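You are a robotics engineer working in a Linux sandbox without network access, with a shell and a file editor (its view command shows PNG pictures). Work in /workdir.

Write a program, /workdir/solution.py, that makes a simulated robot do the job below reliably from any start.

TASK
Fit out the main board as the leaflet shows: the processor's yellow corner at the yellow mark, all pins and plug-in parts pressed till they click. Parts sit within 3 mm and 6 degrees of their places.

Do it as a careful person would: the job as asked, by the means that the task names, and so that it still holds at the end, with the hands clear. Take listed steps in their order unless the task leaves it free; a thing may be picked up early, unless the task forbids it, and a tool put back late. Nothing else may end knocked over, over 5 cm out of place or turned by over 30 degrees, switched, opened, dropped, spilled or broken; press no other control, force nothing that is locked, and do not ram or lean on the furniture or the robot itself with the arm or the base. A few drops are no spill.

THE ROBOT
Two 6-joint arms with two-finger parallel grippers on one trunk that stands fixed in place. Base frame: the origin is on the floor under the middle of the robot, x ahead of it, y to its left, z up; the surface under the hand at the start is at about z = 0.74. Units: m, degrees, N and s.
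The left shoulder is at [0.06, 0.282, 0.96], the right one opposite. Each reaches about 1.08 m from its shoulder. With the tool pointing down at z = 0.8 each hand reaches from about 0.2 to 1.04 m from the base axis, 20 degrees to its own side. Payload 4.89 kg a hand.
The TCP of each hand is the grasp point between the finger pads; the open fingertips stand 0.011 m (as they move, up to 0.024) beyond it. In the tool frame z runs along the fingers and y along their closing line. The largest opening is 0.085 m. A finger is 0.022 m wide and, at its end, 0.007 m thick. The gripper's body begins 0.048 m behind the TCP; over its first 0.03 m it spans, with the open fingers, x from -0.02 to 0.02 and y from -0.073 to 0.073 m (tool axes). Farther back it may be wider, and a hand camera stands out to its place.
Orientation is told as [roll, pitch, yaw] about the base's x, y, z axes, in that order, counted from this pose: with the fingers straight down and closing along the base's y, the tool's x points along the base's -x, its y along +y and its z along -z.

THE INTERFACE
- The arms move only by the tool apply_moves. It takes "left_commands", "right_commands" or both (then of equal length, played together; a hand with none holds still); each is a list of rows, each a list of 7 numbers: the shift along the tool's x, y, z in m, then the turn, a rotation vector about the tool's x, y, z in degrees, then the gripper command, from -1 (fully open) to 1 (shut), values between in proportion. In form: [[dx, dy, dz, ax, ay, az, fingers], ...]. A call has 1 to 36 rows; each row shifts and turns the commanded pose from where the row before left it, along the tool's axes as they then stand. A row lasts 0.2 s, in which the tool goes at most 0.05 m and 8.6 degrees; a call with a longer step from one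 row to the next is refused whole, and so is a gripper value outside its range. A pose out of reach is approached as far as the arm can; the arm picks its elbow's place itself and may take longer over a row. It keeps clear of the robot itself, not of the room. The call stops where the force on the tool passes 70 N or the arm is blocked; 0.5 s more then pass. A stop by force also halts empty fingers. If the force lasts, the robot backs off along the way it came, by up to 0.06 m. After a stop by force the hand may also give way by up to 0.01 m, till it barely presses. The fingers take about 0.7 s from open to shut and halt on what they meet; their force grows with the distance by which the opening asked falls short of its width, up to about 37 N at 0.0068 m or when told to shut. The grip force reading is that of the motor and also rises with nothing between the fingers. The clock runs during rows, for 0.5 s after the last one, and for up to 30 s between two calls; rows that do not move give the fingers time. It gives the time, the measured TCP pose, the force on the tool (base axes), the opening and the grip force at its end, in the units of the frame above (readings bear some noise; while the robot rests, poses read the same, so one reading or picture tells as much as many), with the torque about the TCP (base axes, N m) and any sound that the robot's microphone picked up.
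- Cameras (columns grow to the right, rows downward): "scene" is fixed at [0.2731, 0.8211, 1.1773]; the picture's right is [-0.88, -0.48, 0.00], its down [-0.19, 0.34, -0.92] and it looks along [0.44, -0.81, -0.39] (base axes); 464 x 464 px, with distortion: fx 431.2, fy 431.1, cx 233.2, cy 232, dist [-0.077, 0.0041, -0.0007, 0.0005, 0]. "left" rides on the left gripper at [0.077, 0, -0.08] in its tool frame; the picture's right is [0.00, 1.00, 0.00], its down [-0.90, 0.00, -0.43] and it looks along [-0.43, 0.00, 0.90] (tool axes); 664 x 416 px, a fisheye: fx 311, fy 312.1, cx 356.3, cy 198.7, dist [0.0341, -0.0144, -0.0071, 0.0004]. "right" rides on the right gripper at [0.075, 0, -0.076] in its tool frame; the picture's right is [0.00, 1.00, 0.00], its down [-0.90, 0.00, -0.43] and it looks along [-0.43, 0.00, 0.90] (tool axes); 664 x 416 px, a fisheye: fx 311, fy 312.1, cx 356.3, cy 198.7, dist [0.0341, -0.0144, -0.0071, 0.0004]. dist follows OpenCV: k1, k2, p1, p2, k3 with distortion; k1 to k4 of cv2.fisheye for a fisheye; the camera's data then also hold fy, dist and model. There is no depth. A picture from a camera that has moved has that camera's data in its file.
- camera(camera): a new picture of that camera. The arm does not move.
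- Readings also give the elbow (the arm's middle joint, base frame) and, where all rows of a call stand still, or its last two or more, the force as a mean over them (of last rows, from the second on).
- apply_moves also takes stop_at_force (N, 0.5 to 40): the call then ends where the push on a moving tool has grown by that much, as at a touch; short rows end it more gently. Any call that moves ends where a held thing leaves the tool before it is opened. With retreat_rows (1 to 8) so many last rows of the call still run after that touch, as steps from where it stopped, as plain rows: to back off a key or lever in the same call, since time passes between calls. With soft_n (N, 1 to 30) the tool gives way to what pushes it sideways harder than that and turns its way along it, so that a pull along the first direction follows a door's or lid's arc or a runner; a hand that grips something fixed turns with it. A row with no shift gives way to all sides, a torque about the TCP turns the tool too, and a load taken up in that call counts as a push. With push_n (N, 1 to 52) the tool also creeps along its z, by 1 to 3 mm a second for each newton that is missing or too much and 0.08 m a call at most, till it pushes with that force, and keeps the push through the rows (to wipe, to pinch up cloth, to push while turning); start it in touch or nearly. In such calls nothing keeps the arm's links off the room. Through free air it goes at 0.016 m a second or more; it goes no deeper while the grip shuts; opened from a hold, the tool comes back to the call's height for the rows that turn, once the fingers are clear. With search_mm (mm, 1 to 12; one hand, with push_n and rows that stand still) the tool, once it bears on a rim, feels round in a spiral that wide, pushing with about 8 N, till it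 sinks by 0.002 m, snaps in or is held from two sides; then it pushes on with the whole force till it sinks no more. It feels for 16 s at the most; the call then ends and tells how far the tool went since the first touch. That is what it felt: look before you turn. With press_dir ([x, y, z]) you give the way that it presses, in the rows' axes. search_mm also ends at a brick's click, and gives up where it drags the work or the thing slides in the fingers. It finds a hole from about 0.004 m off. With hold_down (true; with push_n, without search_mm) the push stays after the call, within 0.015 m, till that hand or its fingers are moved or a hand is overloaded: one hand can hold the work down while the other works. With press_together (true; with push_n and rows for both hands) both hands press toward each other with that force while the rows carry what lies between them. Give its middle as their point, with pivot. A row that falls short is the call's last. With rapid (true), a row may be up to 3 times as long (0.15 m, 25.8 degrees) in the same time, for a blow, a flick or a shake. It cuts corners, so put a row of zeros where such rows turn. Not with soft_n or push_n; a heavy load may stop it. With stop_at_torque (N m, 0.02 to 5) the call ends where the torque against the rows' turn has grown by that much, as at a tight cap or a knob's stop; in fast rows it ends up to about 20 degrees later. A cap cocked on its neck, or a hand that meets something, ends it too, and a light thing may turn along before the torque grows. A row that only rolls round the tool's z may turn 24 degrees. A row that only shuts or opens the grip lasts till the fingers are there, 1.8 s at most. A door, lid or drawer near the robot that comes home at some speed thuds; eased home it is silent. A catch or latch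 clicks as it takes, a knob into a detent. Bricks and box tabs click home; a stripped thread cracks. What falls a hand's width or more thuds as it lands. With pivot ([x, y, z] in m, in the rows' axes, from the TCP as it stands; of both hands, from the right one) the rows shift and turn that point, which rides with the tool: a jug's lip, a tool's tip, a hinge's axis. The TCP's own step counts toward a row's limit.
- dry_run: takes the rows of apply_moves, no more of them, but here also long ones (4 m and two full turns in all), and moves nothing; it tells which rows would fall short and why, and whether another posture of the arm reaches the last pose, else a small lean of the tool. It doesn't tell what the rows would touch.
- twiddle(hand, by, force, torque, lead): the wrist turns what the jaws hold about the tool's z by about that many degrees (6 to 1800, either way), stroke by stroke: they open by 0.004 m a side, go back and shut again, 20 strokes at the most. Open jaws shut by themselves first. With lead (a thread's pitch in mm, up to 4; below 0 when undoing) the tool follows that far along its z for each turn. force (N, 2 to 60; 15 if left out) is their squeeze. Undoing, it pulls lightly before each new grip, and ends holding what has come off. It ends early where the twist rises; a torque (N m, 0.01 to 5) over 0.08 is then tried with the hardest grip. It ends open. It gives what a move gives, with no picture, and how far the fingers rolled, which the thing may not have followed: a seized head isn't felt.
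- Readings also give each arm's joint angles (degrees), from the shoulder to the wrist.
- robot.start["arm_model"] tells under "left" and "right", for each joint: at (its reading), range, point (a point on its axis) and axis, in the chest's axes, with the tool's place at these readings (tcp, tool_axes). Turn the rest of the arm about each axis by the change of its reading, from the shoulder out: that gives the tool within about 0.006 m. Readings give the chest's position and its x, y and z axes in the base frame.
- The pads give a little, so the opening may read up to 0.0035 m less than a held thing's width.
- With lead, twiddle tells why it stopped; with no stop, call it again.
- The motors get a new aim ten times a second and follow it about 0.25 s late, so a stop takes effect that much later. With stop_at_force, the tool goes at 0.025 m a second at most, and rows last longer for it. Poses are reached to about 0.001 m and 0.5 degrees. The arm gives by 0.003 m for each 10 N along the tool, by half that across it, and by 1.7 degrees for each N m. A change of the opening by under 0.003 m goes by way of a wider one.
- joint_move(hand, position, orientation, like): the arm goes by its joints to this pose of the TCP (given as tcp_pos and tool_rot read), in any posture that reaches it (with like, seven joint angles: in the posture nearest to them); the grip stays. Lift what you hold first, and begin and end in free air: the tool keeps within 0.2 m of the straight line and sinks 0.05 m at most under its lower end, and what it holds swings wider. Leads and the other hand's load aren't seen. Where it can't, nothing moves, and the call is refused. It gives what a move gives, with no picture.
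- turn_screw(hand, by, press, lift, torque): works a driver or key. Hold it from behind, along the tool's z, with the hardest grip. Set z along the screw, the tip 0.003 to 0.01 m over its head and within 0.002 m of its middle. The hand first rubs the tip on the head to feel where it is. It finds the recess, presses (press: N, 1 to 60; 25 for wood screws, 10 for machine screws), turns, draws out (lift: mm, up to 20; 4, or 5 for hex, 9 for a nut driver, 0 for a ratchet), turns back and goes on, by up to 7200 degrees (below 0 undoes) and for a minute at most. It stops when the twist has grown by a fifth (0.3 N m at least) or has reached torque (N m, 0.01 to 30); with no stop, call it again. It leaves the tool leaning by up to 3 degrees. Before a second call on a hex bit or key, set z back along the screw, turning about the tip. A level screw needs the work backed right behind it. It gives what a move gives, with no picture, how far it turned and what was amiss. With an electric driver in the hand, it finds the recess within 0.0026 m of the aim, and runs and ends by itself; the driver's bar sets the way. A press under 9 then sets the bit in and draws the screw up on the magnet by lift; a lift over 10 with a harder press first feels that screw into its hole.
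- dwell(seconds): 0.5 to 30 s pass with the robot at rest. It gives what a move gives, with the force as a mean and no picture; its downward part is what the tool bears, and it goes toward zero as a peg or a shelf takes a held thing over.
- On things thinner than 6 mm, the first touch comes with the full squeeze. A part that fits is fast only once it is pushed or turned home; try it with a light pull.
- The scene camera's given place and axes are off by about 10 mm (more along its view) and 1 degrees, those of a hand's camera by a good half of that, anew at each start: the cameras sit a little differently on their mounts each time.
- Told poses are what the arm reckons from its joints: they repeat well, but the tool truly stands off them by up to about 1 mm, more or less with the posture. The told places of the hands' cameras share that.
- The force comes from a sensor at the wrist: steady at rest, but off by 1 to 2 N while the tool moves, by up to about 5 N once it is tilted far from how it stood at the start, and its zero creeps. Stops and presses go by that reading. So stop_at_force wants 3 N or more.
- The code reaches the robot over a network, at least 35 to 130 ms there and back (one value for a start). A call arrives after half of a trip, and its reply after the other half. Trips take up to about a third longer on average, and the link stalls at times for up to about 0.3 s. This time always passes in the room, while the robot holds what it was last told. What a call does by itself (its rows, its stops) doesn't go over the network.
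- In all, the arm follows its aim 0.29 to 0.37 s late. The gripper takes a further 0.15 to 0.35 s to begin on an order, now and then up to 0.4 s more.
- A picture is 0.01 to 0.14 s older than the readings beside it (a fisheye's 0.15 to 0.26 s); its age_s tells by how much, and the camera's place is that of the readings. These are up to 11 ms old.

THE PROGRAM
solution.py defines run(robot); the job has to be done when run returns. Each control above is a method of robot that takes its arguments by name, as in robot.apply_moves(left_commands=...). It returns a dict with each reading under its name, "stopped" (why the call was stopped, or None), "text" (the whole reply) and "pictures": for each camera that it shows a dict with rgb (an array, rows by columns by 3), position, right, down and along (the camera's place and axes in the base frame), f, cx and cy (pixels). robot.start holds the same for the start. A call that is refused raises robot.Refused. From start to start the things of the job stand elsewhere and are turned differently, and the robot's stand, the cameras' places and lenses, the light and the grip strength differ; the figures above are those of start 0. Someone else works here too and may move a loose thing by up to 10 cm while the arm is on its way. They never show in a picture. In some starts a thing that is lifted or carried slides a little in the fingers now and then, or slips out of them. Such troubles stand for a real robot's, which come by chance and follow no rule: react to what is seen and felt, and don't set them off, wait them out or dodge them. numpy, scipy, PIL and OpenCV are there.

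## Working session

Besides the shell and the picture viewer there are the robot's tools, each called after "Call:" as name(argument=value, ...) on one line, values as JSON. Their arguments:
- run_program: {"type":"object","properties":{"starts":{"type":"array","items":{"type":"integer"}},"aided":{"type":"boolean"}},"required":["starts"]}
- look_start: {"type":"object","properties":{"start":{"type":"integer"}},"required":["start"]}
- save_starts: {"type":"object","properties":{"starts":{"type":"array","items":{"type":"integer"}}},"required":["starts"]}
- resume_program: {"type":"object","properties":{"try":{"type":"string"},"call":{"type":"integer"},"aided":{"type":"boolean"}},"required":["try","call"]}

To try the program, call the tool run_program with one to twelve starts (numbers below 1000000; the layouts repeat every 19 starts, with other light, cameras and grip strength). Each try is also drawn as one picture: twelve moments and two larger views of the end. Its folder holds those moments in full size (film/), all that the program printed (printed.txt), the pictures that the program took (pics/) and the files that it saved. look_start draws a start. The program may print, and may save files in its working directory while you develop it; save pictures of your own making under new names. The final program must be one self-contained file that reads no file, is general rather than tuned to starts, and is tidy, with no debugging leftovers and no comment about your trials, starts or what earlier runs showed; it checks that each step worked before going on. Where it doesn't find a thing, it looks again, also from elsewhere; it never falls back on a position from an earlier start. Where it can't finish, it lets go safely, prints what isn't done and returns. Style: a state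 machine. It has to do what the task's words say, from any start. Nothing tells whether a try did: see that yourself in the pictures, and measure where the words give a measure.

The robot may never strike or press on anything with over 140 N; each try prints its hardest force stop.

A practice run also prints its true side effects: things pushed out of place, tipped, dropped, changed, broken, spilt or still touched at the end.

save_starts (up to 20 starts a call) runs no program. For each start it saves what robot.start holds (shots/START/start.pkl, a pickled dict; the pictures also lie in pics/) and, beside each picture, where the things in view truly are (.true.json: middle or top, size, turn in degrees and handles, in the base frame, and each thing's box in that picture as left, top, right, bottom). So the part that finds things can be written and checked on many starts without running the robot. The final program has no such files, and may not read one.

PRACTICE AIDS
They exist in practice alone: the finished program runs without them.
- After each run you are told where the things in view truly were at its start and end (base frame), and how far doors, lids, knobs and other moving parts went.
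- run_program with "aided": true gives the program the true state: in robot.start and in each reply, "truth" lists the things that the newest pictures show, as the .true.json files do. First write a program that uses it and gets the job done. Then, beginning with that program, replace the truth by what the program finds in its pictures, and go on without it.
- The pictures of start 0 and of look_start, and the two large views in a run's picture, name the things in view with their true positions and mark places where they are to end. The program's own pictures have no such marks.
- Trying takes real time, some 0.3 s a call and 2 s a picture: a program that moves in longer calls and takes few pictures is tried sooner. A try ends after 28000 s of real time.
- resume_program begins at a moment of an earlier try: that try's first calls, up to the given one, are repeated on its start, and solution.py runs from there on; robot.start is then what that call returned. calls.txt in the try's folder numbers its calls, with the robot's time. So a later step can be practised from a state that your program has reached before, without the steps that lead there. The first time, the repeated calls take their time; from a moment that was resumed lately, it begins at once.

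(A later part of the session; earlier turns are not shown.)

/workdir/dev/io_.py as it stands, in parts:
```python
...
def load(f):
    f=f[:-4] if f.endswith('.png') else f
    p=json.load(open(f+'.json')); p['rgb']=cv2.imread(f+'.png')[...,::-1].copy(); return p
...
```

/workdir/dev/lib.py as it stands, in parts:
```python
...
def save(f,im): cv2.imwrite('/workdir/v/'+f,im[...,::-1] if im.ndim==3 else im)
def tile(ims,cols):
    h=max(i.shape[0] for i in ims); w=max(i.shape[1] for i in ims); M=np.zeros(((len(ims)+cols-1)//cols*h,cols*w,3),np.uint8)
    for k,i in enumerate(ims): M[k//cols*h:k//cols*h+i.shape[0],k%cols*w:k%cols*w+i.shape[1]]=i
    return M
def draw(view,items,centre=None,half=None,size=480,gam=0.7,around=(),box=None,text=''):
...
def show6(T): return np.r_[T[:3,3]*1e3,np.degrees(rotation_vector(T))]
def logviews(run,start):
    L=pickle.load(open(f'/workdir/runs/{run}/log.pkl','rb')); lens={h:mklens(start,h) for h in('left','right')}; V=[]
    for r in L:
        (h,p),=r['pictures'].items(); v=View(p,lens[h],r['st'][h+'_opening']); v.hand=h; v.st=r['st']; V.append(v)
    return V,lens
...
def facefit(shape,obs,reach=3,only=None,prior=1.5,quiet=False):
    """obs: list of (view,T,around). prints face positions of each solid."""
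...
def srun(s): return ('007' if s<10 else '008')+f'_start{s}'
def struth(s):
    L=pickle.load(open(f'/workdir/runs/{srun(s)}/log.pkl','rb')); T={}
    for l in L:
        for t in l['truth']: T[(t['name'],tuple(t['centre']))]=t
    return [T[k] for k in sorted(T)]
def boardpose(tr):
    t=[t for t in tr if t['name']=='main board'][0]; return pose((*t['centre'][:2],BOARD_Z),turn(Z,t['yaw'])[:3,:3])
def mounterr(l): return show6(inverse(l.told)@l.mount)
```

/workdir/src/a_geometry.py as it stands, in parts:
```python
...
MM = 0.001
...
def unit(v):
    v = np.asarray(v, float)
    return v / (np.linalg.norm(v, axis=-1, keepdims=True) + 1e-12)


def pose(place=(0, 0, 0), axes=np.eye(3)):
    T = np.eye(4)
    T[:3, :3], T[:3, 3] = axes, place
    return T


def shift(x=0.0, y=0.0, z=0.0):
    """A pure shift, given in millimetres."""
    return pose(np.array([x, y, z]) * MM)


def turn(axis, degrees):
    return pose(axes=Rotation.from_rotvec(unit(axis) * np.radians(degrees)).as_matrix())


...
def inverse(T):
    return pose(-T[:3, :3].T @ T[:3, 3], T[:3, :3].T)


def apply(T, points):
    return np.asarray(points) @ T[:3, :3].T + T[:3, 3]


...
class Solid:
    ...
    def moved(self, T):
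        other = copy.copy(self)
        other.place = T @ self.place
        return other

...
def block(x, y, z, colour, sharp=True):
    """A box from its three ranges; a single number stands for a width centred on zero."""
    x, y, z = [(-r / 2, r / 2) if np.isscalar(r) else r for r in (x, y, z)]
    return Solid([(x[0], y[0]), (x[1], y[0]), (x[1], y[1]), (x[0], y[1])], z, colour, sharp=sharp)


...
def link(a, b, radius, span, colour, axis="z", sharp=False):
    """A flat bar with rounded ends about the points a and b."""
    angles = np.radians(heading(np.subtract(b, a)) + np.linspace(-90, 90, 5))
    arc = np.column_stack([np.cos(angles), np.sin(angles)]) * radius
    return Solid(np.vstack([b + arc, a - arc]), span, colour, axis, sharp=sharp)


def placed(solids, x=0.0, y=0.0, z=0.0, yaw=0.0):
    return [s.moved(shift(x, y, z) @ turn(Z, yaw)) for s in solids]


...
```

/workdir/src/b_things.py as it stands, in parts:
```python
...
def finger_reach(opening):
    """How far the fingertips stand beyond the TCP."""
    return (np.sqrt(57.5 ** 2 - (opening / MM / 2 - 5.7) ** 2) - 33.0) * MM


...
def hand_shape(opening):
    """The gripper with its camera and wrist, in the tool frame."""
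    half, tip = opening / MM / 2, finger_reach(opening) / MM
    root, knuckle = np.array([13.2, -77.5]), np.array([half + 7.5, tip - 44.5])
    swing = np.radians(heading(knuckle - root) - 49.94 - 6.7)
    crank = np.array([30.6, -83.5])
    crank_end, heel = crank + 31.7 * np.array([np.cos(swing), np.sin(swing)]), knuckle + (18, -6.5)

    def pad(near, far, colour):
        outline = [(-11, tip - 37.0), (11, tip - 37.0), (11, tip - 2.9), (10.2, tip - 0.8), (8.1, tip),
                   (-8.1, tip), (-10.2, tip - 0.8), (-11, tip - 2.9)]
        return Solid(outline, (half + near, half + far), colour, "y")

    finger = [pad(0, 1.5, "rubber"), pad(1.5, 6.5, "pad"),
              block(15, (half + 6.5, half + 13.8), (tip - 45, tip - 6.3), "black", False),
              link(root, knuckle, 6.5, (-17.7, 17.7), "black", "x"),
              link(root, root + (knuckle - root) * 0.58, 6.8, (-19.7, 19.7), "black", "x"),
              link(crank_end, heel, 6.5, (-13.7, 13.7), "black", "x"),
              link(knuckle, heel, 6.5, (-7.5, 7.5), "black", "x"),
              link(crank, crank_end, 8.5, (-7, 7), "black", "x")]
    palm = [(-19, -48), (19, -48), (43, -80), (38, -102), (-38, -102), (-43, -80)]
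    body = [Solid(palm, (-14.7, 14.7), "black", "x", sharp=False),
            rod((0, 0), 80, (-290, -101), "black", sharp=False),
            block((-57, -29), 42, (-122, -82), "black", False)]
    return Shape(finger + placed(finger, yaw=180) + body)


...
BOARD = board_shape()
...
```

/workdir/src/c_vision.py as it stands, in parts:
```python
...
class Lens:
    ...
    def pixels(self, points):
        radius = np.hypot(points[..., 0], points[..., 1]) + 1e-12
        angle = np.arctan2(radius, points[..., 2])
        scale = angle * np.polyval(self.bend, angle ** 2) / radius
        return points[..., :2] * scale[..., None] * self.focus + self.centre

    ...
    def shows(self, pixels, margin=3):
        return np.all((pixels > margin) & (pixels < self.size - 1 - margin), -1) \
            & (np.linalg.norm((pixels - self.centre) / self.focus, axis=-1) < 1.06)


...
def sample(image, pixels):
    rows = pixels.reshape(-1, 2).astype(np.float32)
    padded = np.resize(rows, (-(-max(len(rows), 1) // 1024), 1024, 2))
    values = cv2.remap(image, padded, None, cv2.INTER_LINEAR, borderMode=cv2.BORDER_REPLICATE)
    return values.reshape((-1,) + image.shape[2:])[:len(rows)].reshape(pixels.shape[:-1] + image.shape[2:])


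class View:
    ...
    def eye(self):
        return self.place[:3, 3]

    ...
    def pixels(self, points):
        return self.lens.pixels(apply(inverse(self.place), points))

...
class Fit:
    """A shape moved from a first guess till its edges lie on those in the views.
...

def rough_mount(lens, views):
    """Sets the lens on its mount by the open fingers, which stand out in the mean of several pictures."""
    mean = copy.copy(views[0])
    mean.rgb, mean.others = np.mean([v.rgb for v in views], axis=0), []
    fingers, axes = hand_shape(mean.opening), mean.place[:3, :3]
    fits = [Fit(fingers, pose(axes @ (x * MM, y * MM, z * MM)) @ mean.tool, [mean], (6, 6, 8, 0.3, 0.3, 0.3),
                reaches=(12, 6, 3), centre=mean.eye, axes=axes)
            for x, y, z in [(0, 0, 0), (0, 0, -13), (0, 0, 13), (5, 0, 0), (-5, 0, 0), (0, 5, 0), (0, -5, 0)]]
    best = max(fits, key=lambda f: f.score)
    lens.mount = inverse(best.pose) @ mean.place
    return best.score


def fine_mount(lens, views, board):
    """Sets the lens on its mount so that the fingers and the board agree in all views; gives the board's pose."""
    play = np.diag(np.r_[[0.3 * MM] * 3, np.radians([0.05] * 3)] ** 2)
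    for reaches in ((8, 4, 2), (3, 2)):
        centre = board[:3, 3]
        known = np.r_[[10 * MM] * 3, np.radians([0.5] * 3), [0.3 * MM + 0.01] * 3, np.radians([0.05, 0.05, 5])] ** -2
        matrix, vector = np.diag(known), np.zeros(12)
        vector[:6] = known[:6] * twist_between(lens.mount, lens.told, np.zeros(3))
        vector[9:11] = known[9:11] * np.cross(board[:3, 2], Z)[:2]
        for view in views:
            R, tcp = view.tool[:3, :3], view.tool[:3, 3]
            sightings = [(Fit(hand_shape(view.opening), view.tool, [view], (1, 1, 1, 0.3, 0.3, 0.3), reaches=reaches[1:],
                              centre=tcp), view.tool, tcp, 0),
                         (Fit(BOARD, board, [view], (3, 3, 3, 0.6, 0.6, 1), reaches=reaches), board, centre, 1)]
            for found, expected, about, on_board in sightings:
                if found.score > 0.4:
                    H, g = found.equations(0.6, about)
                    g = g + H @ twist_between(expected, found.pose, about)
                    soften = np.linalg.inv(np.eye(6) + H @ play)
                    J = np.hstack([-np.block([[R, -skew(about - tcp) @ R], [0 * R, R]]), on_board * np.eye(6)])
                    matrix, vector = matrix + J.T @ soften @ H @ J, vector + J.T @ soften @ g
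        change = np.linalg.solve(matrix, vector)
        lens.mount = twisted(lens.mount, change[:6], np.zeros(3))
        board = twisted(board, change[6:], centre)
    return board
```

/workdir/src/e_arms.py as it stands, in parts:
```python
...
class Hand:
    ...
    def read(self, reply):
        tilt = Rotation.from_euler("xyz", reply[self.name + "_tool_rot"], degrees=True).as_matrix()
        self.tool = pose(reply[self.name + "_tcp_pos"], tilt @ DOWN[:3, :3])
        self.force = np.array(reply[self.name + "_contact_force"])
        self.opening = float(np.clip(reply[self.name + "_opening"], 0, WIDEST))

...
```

View /workdir/v/m.png

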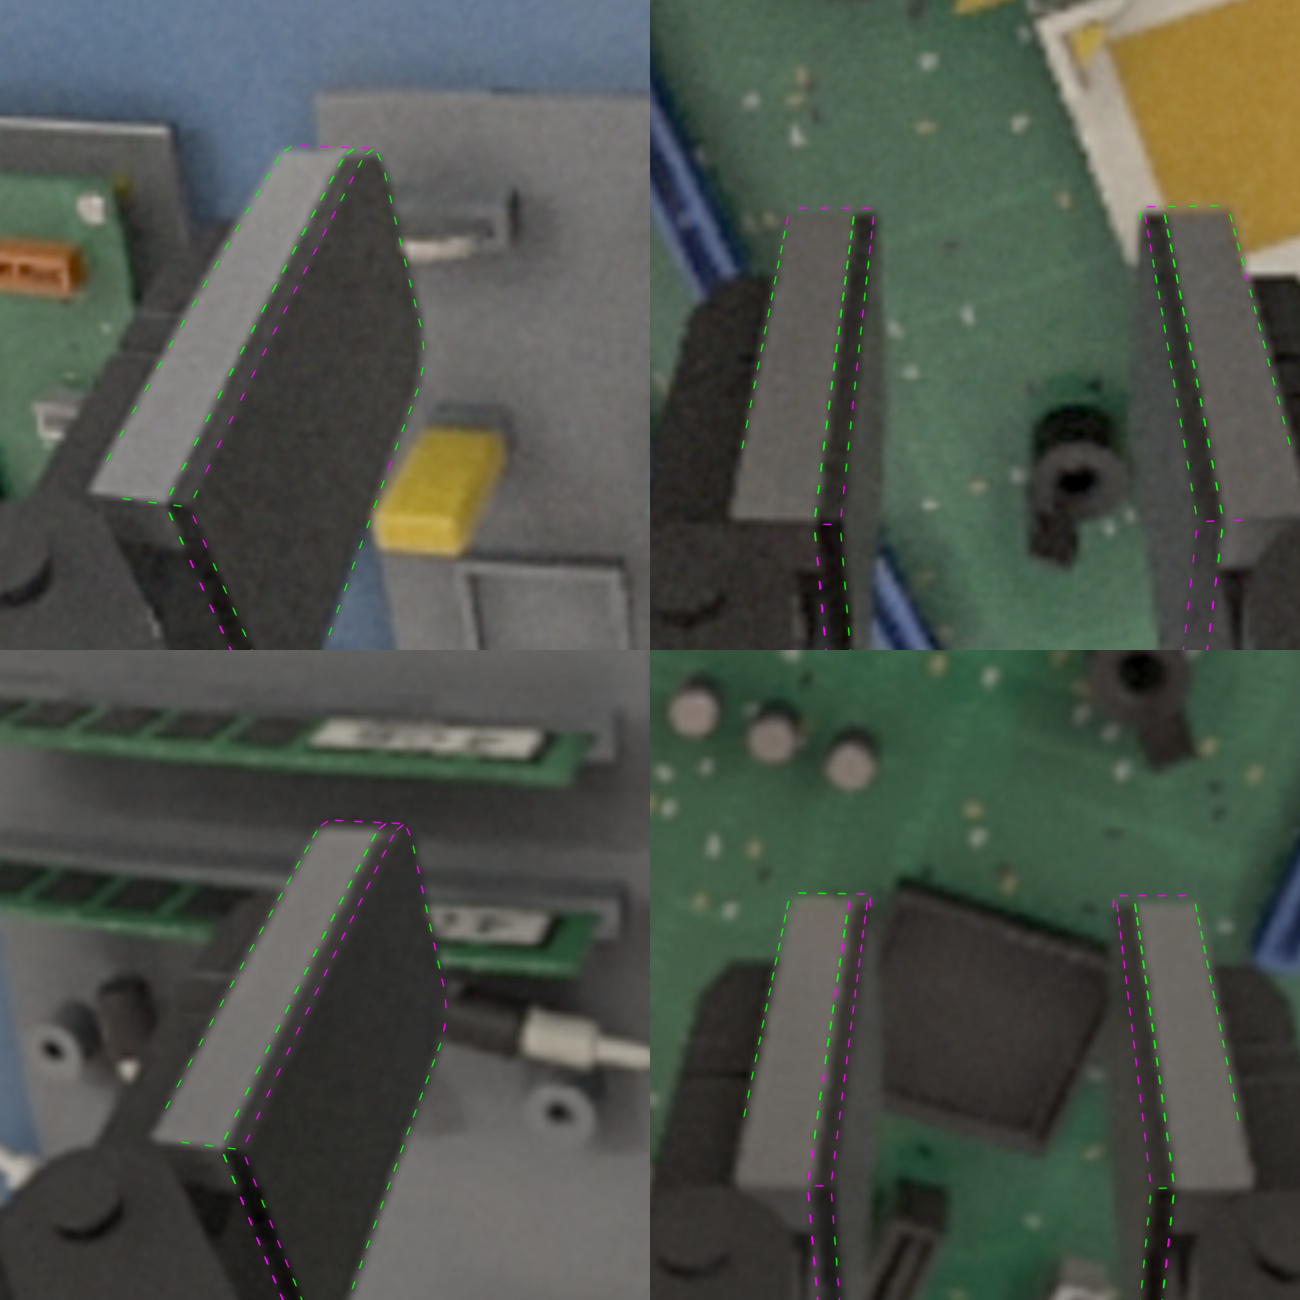

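```bash
cd /workdir; python3 - <<'E'
s=open('src/b_things.py').read()
s=s.replace('''        outline = [(-11, tip - 37.0), (11, tip - 37.0), (11, tip - 2.9), (10.2, tip - 0.8), (8.1, tip),
                   (-8.1, tip), (-10.2, tip - 0.8), (-11, tip - 2.9)]''','''        outline = [(-11, tip - 37.4), (11, tip - 37.4), (11, tip - 3.9), (9.9, tip - 1.2), (7.2, tip - 0.1),
                   (-7.2, tip - 0.1), (-9.9, tip - 1.2), (-11, tip - 3.9)]''')
s=s.replace('pad(0, 1.5, "rubber"), pad(1.5, 6.5, "pad")','pad(-0.1, 1.2, "rubber"), pad(1.2, 6.3, "pad")').replace('(half + 6.5, half + 13.8)','(half + 6.3, half + 13.8)')
s=s.replace('''block((-57, -29), 42, (-122, -82), "black", False)]''','''block((-57, -29), 42, (-122, -82), "black", False)]
    camera = [block(28, 28, (-27, -1), "black", False).moved(shift(77, 0, -81) @ turn(Y, -25.5)),
              link((35, -128), (85, -100), 7, (-7, 7), "black", "y")]''').replace("placed(finger, yaw=180) + body)","placed(finger, yaw=180) + body + camera)")
open('src/b_things.py','w').write(s)
s=open('src/c_vision.py').read()
s=s.replace("np.mean([v.rgb for v in views], axis=0), []","np.sort([v.rgb for v in views], axis=0)[-3:].mean(0), []")
s=s.replace("for x, y, z in [(0, 0, 0), (0, 0, -13), (0, 0, 13), (5, 0, 0), (-5, 0, 0), (0, 5, 0), (0, -5, 0)]]","for x, y, z in itertools.product((-7, 0, 7), (-7, 0, 7), (-13, 0, 13))]")
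s=s.replace("soften = np.linalg.inv(np.eye(6) + H @ play)","soften = np.linalg.inv(np.eye(6) + H @ play * (1 if on_board else 0.2))")
s=s.replace("if found.score > 0.4:","if found.score > 0.3:")
open('src/c_vision.py','w').write(s)
E
cat > /tmp/t.py <<'E'
exec(open('/workdir/dev/lib.py').read())
obs={}; ims=[]; M={}; bo=[]
for s in range(19):
    V,lens=logviews(srun(s),s); B=boardpose(struth(s))
    for h in lens:
        vs=[v for v in V if v.hand==h]; t=time.time()
        sc=rough_mount(lens[h],vs[:6]); m0=mounterr(lens[h])
        b=fine_mount(lens[h],vs,B); M[s,h]=(lens[h].mount,b)
        F=[Fit(BOARD,b,[v],(2,2,2,.5,.5,.5),reaches=(3,2)) for v in vs]
        r=np.array([f.pose[:3,3]-b[:3,3] for f in F])*1e3
        print(s,h[0],'%.2f'%sc,mounterr(lens[h]),(show6(b)-show6(B))[:3],'res',r.std(0),'sc %.2f'%np.mean([f.score for f in F]))
        for v in vs[5:]:
            if s<12: obs.setdefault(round(v.opening,2),[]).append(v)
for o,vs in obs.items():
    m=float(np.median([v.opening for v in vs])); print('opening',m,'half',m*500,'tip',finger_reach(m)*1e3,len(vs))
    facefit(hand_shape(m),[(v,v.tool,[]) for v in vs if abs(v.opening-m)<0.00015],reach=3)
pickle.dump(M,open('/workdir/dev/mounts.pkl','wb'))
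E
python3 /tmp/t.py
```

```text
0 l 0.69 [ 5.53 -0.29  6.2   0.32 -0.02 -0.23] [-0.08 -1.39 -0.32] res [0.68 0.5  0.43] sc 0.64
0 r 0.70 [ -1.32  -0.53 -17.93   0.23  -0.26   0.15] [-1.53 -0.68 -0.86] res [0.26 0.49 0.28] sc 0.66
1 l 0.64 [-4.73 -3.67  1.06 -0.44  0.44 -0.14] [-0.04 -0.26 -0.24] res [0.83 0.64 0.34] sc 0.56
1 r 0.66 [-0.18 -3.41 -1.52 -0.56  0.59 -0.25] [ 0.91 -1.93 -0.24] res [0.18 0.34 0.35] sc 0.63
2 l 0.65 [ 6.32  2.51 -0.94 -0.    0.03  0.  ] [ 0.42 -1.9  -0.59] res [0.45 0.59 0.2 ] sc 0.60
2 r 0.63 [ 6.93  4.62  4.26 -0.03  0.6  -0.39] [-0.39 -1.78 -0.74] res [0.44 0.42 0.28] sc 0.59
3 l 0.66 [-3.43 -3.6   0.75 -0.2  -0.5   0.4 ] [-0.95 -0.49 -1.12] res [0.67 0.68 0.5 ] sc 0.61
3 r 0.62 [ 1.49 -0.52 -4.57  0.74 -0.23  0.37] [ 0.26  0.15 -0.09] res [0.26 0.61 0.5 ] sc 0.58
4 l 0.66 [ 1.73  5.51  1.83 -0.12  0.79  0.16] [-0.79 -1.96 -0.42] res [0.62 0.92 0.33] sc 0.59
4 r 0.67 [-0.36 -4.06  6.73  0.18  0.   -0.58] [ 0.01 -1.35 -0.33] res [0.32 0.39 0.26] sc 0.64
5 l 0.66 [ 0.77  2.86 -6.58 -0.2   0.06 -0.25] [-0.54 -0.53 -1.13] res [0.79 0.66 0.47] sc 0.61
5 r 0.67 [-1.59 -1.42  1.86  0.22  0.22  0.31] [ 0.39 -1.08  0.18] res [0.26 0.38 0.37] sc 0.62
6 l 0.67 [-2.18  4.96  3.19  0.2  -0.14  0.26] [ 0.21 -0.12 -0.46] res [0.53 0.6  0.25] sc 0.60
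6 r 0.65 [-0.88 -0.14 -7.6   0.32 -0.38 -0.4 ] [ 0.28 -0.83 -0.27] res [0.3  0.42 0.43] sc 0.60
7 l 0.67 [ 0.9  -6.24 14.79  0.17  0.35 -0.12] [ 0.69 -0.3  -0.1 ] res [0.51 0.67 0.39] sc 0.60
7 r 0.63 [-1.78  0.35 -8.58  0.29  0.24  0.25] [ 0.28 -1.01  0.59] res [0.43 0.5  0.26] sc 0.58
8 l 0.27 [ 2.46 -0.9   8.93 -0.61 -0.06 -0.29] [ 0.72 -2.79  2.17] res [0.33 0.27 0.37] sc 0.54
8 r 0.64 [2.77 2.33 0.09 0.03 0.02 0.11] [-0.51 -2.16 -1.02] res [0.41 0.64 0.46] sc 0.59
9 l 0.62 [-3.41  1.52 -1.7  -0.13  0.27  0.06] [-0.46 -0.66  0.31] res [0.78 0.73 0.35] sc 0.55
9 r 0.67 [ 2.93  3.43 11.71 -0.2  -0.15 -0.09] [ 0.43 -1.32 -0.41] res [0.35 0.31 0.3 ] sc 0.63
10 l 0.63 [-0.45  3.49  2.85  0.43  0.13 -0.17] [-0.8  -1.34 -0.83] res [0.77 0.94 0.39] sc 0.57
10 r 0.60 [ 1.46 -2.4  -0.74 -0.29  0.61  0.14] [ 0.58 -1.79 -0.85] res [0.46 0.62 0.39] sc 0.53
11 l 0.59 [ 2.3  -1.06 -0.23  0.28  0.76 -0.24] [-1.19 -0.64 -0.82] res [0.81 0.84 0.32] sc 0.54
11 r 0.66 [-4.64 -2.57 -1.44 -0.07 -0.05  0.28] [ 0.44 -1.23 -0.02] res [0.2  0.36 0.18] sc 0.61
12 l 0.66 [ 0.52  0.42 -1.17 -0.26 -0.11  0.1 ] [ 2.17  0.02 -1.1 ] res [0.45 0.67 0.37] sc 0.61
12 r 0.66 [ 1.22  0.07  6.05  0.54 -0.01 -0.41] [ 2.39 -0.89  0.21] res [0.29 0.21 0.12] sc 0.63
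13 l 0.64 [ 1.36  2.33  6.26  0.14 -0.16 -0.12] [ 0.07 -2.07 -0.04] res [0.72 0.96 0.31] sc 0.54
13 r 0.70 [-4.03  5.54  1.11 -0.15  0.4   0.16] [-0.27 -0.69 -0.48] res [0.29 0.57 0.31] sc 0.63
14 l 0.64 [-2.26 -6.18 -2.87 -0.87 -0.28 -0.39] [ 0.62 -1.18 -0.7 ] res [0.33 0.3  0.35] sc 0.59
14 r 0.70 [ 3.91 -3.93 -1.28 -0.34  0.23 -0.33] [-0.74 -0.65 -0.31] res [0.21 0.16 0.18] sc 0.65
15 l 0.68 [-1.27  2.84  1.23 -0.37 -0.12 -0.49] [ 1.53 -1.18 -0.22] res [0.36 0.52 0.43] sc 0.59
15 r 0.70 [ 8.77  6.25  6.06  0.04 -0.15 -0.18] [ 0.71 -1.06 -0.12] res [0.47 0.27 0.49] sc 0.65
16 l 0.68 [1.3  4.16 0.72 0.08 0.45 0.57] [-0.75 -1.33 -0.6 ] res [0.36 0.6  0.27] sc 0.59
16 r 0.67 [-2.54  6.94 -3.16 -0.03  0.14  0.08] [-0.22 -0.64  0.07] res [0.2  0.69 0.5 ] sc 0.59
17 l 0.64 [-2.23  6.05 -0.48  0.87  0.01 -0.79] [-0.92 -1.57  0.1 ] res [0.71 1.04 0.28] sc 0.58
17 r 0.67 [-1.07  4.16  5.02  0.4   0.18 -0.28] [ 0.36 -0.76  0.07] res [0.34 0.46 0.45] sc 0.61
18 l 0.67 [-1.84  2.83 -1.23  0.32 -0.24 -0.36] [ 1.26 -2.2  -0.01] res [0.47 0.39 0.38] sc 0.59
18 r 0.62 [-2.   -0.14  7.93  0.84 -0.63 -0.54] [ 0.38 -1.71 -0.68] res [0.35 0.33 0.15] sc 0.57
opening 0.085 half 42.5 tip 11.181557238286658 48
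0 rubber y[42.2? (43.7)] x[-10.6? 11.0?]c0.19 w21.66 z[-26.3? 10.8?]c-7.73 w37.10 /[(-0.5) -0.4? (-0.4) -0.2?] m0.46
1 pad y[43.6? 48.7?] x[-10.4? 11.2?]c0.40 w21.68 z[-26.4? (11.1)]c-7.66 w37.49 /[-0.2? -0.2? (0.0) (0.0)] m0.59
8 rubber y[-42.3? (-43.7)] x[-10.8? 10.8?]c-0.05 w21.60 z[-26.0? 11.0?]c-7.50 w37.05 /[-0.4? (-0.3) -0.3? (-0.3)] m0.46
9 pad y[-43.66 -48.7?] x[-10.8? 11.1?]c0.15 w21.81 z[-26.2? (11.1)]c-7.55 w37.27 /[-0.2? -0.2? (0.0) (0.0)] m0.56
opening 0.0504 half 25.2 tip 21.092513345194085 24
0 rubber y[25.0? (26.4)] x[(-10.8) 10.9?]c0.08 w21.68 z[-16.2? (20.9)]c2.35 w37.04 /[(-0.5) (-0.1) (-0.1) (-0.1)] m0.35
1 pad y[26.3? 31.4?] x[(-10.3) 11.3?]c0.52 w21.66 z[-16.5? (21.0)]c2.26 w37.47 /[-0.2? -0.2? (0.0) (0.0)] m0.63
8 rubber y[-25.0? (-26.4)] x[-10.8? 10.8?]c0.01 w21.63 z[-16.1? (20.8)]c2.39 w36.92 /[(-0.4) (-0.2) (-0.2) (-0.2)] m0.34
9 pad y[-26.33 -31.4?] x[-10.6? 11.2?]c0.29 w21.76 z[-16.3? (21.0)]c2.36 w37.27 /[-0.3? -0.1? (0.0) (0.0)] m0.62
opening 0.0204 half 10.200000000000001 tip 24.323642591866054 24
0 rubber y[10.08 (11.4)] x[(-10.3) (11.3)]c0.48 w21.64 z[(-13.3) (24.2)]c5.47 w37.52 /[(-0.3) (-0.3) (0.0) (0.0)] m0.33
1 pad y[11.54 16.61] x[(-10.5) 11.3?]c0.42 w21.81 z[-13.2? (24.2)]c5.50 w37.46 /[(-0.3) (-0.2) (0.0) (0.0)] m0.55
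8 rubber y[-10.05 (-11.4)] x[(-10.6) (11.1)]c0.25 w21.68 z[(-13.1) (24.2)]c5.57 w37.30 /[(-0.3) (-0.3) (0.0) (0.0)] m0.33
9 pad y[-11.51 -16.59] x[(-10.8) 11.2?]c0.21 w21.97 z[-13.0? (24.2)]c5.59 w37.27 /[(-0.2) (-0.1) (0.0) (0.0)] m0.56
```

```bash
cd /workdir; cat > /tmp/t.py <<'E'
exec(open('/workdir/dev/lib.py').read())
ims=[]
for s,h in ((8,'left'),(7,'left')):
    V,lens=logviews(srun(s),s); vs=[v for v in V if v.hand==h]
    m=copy.copy(vs[0]); m.rgb=np.sort([v.rgb for v in vs[:6]], axis=0)[-3:].mean(0).astype(np.uint8)
    ims.append(draw(m,[(hand_shape(m.opening),m.tool)],box=(150,200,560,416),size=900))
    rough_mount(lens[h],vs[:6]); ims.append(draw(m,[(hand_shape(m.opening),m.tool)],box=(150,200,560,416),size=900))
save('m.png',tile(ims,2))
E
python3 /tmp/t.py
```

```text
(no output)
```

View /workdir/v/m.png

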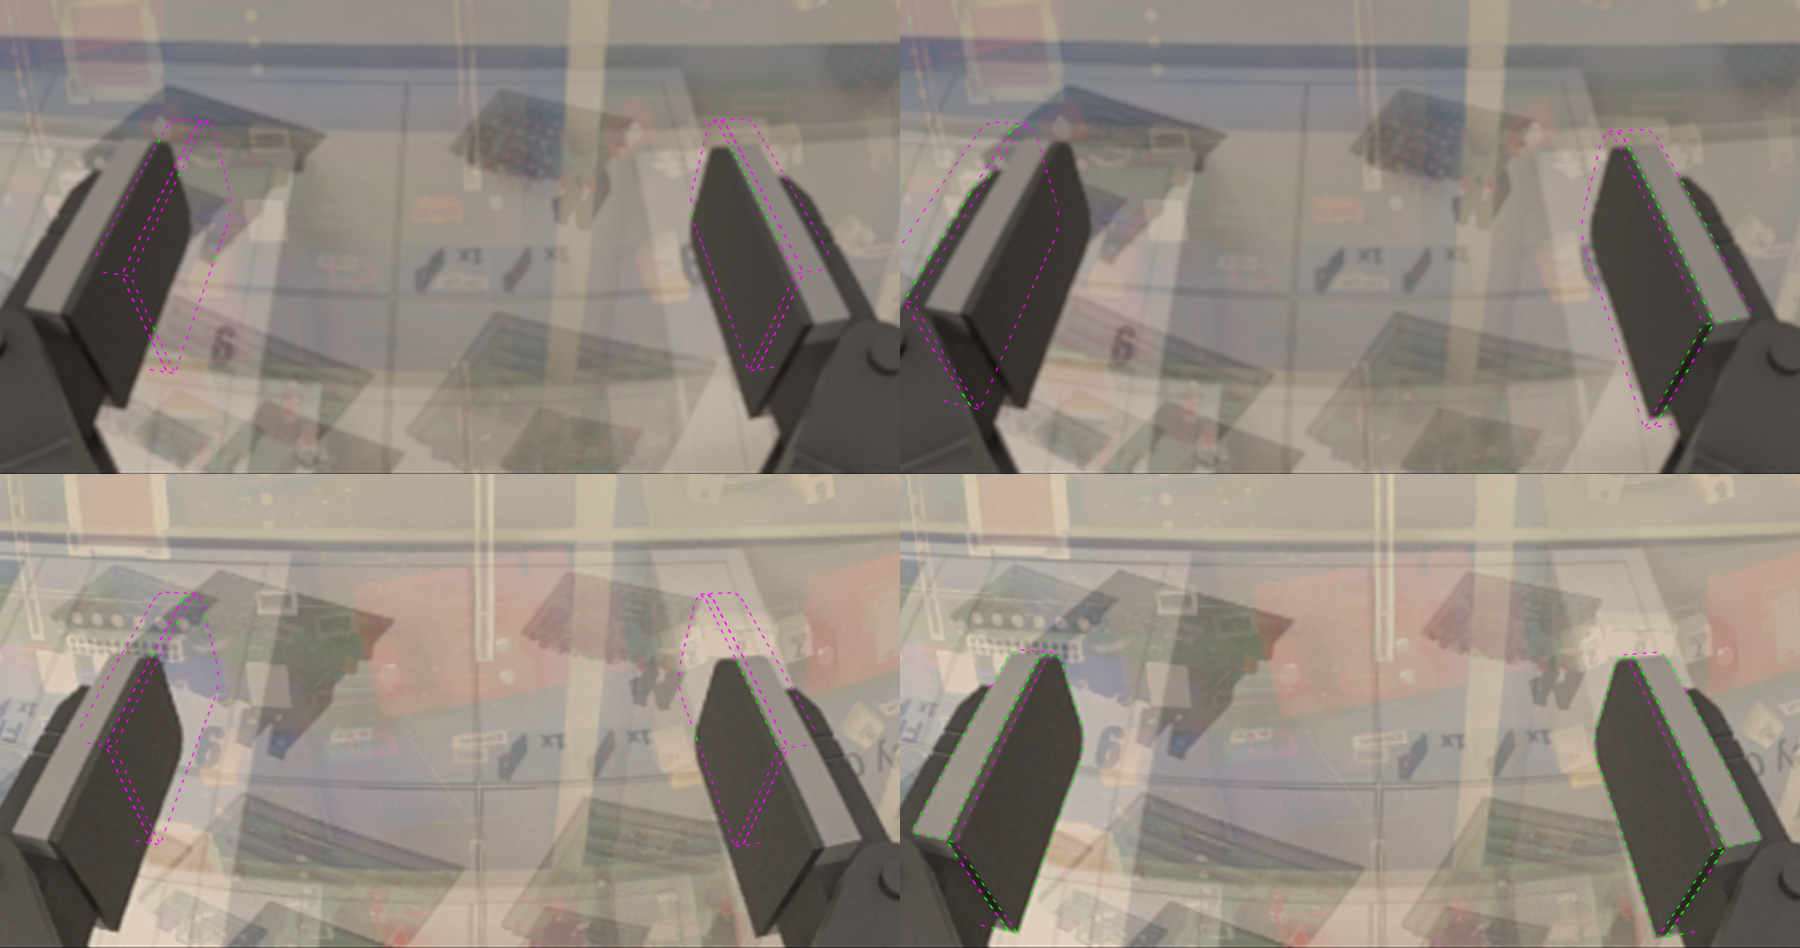

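```bash
cd /workdir; python3 - <<'E'
s=open('src/c_vision.py').read()
a=s.index('def rough_mount('); b=s.index('def fine_mount(')
s=s[:a]+'''def rough_mount(lens, views):
    """Sets the lens on its mount by the dark faces of the open fingers, which stand out in a blend of pictures."""
    mixed = copy.copy(views[0])
    mixed.rgb, mixed.others = np.sort([v.rgb for v in views], axis=0)[-3:].mean(0), []
    light = cv2.GaussianBlur(np.log(mixed.rgb.mean(2) + 10).astype(np.float32), (0, 0), 1.5)
    half, tip = mixed.opening / MM / 2, finger_reach(mixed.opening) / MM
    pairs = [((-9, y, tip - z), (-13.5, y, tip - z)) for y in (-half, half) for z in range(6, 36, 4)] \\
        + [((x, y, tip - 2), (x, y, tip + 2.5)) for y in (-half, half) for x in range(-6, 7, 2)] \\
        + [((9, y, tip - z), (9, y * (1 + 4 / half), tip - z + 1.5)) for y in (-half, half) for z in range(6, 36, 6)]
    seen = apply(inverse(lens.told), np.array(pairs) * MM)
    offsets = np.mgrid[-15:15.1:1.0, -15:15.1:1.0, -32:32.1:2.0].reshape(3, -1).T * MM
    dark, bright = sample(light, lens.pixels(seen - offsets[:, None, None])).transpose(2, 0, 1)
    lens.mount = lens.told @ pose(offsets[np.minimum(bright - dark, 0.6).mean(1).argmax()])
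    fingers = Fit(hand_shape(mixed.opening), mixed.tool, [mixed], (2, 2, 3, 0.3, 0.3, 0.3), reaches=(4, 3, 2),
                  centre=mixed.eye)
    lens.mount = inverse(fingers.pose) @ mixed.place
    return fingers.score


'''+s[b:]
open('src/c_vision.py','w').write(s)
E
cat > /tmp/t.py <<'E'
exec(open('/workdir/dev/lib.py').read())
M={}
for s in range(19):
    V,lens=logviews(srun(s),s); B=boardpose(struth(s))
    for h in lens:
        vs=[v for v in V if v.hand==h]; t=time.time()
        sc=rough_mount(lens[h],vs[:6]); m0=mounterr(lens[h]); t=time.time()-t
        b=fine_mount(lens[h],vs,B); M[s,h]=(lens[h].mount,b)
        print(s,h[0],'%.2f'%sc,(mounterr(lens[h])-m0)[:3],end=' | ')
    print('%.2f'%t)
pickle.dump(M,open('/workdir/dev/mounts.pkl','wb'))
E
python3 /tmp/t.py
cat >> dev/lib.py <<'E'
MATS=[(x/100,y/100) for x,y in zip([76,66,71,66,61,71,66,61,71,66,76,66,86,61,66,61,66,76,66],[4,4,14,14,9,9,4,9,4,4,4,4,4,4,4,4,4,14,4])]
def survey(s):
    V,lens=logviews(srun(s),s); M=pickle.load(open('/workdir/dev/mounts.pkl','rb'))
    for h in lens: lens[h].mount=M[s,h][0]
    return V,lens,M[s,'right'][1]
def orthov(V,c,w,h,res,z=0.748,pw=30,step=0.05):
    u,v=np.meshgrid((np.arange(int(w/res))+.5)*res-w/2,h/2-(np.arange(int(h/res))+.5)*res)
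    P=np.dstack([c[0]+v,c[1]-u,0*u+z]); acc=np.zeros(P.shape); W=np.zeros(P.shape[:2])
    for vw in V:
        px=vw.pixels(P); m=vw.lens.shows(px)&~((px[...,1]>245)&(np.abs(px[...,0]-vw.lens.centre[0])>75))&(px[...,1]<370)
        d=unit(vw.eye-P)[...,2]; wt=m*d**pw; acc+=cv2.remap(vw.rgb,px.astype(np.float32),None,cv2.INTER_CUBIC)*wt[...,None]; W+=wt
    im=(255*(acc/(W[...,None]+1e-40)/255.)**0.75).astype(np.uint8)
    if step:
        ov=im.copy(); H,Wd=im.shape[:2]
        for k in range(-40,60):
            x=int(round(Wd/2-(k*step-c[1])/res-.5)); y=int(round(H/2-(k*step-c[0])/res-.5))
            if 0<=x<Wd: cv2.line(ov,(x,0),(x,H),(255,255,0),1); cv2.putText(im,'%d'%round(k*step*1e3),(x+2,12),0,0.4,(255,0,0),1)
            if 0<=y<H: cv2.line(ov,(0,y),(Wd,y),(255,255,0),1); cv2.putText(im,'%d'%round(k*step*1e3),(2,y-2),0,0.4,(255,0,0),1)
        im=cv2.addWeighted(im,0.85,ov,0.15,0)
    return im
E
cat > /tmp/t.py <<'E'
exec(open('/workdir/dev/lib.py').read())
for k,ss in enumerate(([18,4,1,7,13,17],)):
    save('o%d.png'%k,tile([orthov(survey(s)[0][:12],(MATS[s][0]-0.04,MATS[s][1]),0.86,0.56,0.00088) for s in ss],2))
E
python3 /tmp/t.py
```

```text
0 l 0.70 [ 0.11  0.22 -0.01] | 0 r 0.70 [ 0.47  0.15 -0.07] | 0.12
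1 l 0.64 [-0.16 -0.58  0.22] | 1 r 0.66 [-0.55 -0.69  0.44] | 0.13
2 l 0.65 [ 0.25 -0.1   0.03] | 2 r 0.63 [-0.37 -0.2  -0.01] | 0.15
3 l 0.66 [ 0.93 -0.26 -0.03] | 3 r 0.62 [ 0.69  0.81 -0.35] | 0.13
4 l 0.66 [-0.27 -0.24  0.02] | 4 r 0.67 [-0.14  0.08  0.  ] | 0.14
5 l 0.67 [ 0.17 -0.32  0.04] | 5 r 0.67 [ 0.13  0.11 -0.08] | 0.13
6 l 0.67 [ 0.48  0.17 -0.15] | 6 r 0.65 [ 0.28  0.22 -0.13] | 0.13
7 l 0.67 [-0.08  0.06  0.02] | 7 r 0.63 [-0.07  0.25 -0.18] | 0.13
8 l 0.61 [-0.   -0.58  0.35] | 8 r 0.64 [ 0.3  -0.09  0.02] | 0.13
9 l 0.62 [ 0.12 -0.24  0.06] | 9 r 0.68 [ 0.33 -0.16  0.13] | 0.12
10 l 0.63 [ 0.06  0.28 -0.24] | 10 r 0.60 [-0.26 -0.48  0.19] | 0.12
11 l 0.59 [-0.74  0.21 -0.22] | 11 r 0.66 [ 0.3  -0.18  0.05] | 0.12
12 l 0.66 [ 0.38 -0.39  0.22] | 12 r 0.66 [-0.06  0.44 -0.21] | 0.13
13 l 0.64 [ 0.33  0.01 -0.07] | 13 r 0.70 [-0.26 -0.26  0.11] | 0.12
14 l 0.64 [ 0.28 -1.04  0.44] | 14 r 0.70 [-0.27 -0.47  0.14] | 0.11
15 l 0.68 [ 0.1  -0.42  0.2 ] | 15 r 0.70 [ 0.27 -0.04  0.05] | 0.13
16 l 0.68 [ 0.16 -0.   -0.08] | 16 r 0.67 [-0.01 -0.15 -0.  ] | 0.11
17 l 0.64 [-0.32  0.74 -0.33] | 17 r 0.67 [-0.08  0.2  -0.06] | 0.13
18 l 0.67 [ 0.12  0.24 -0.05] | 18 r 0.62 [ 0.38  0.7  -0.4 ] | 0.12
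```

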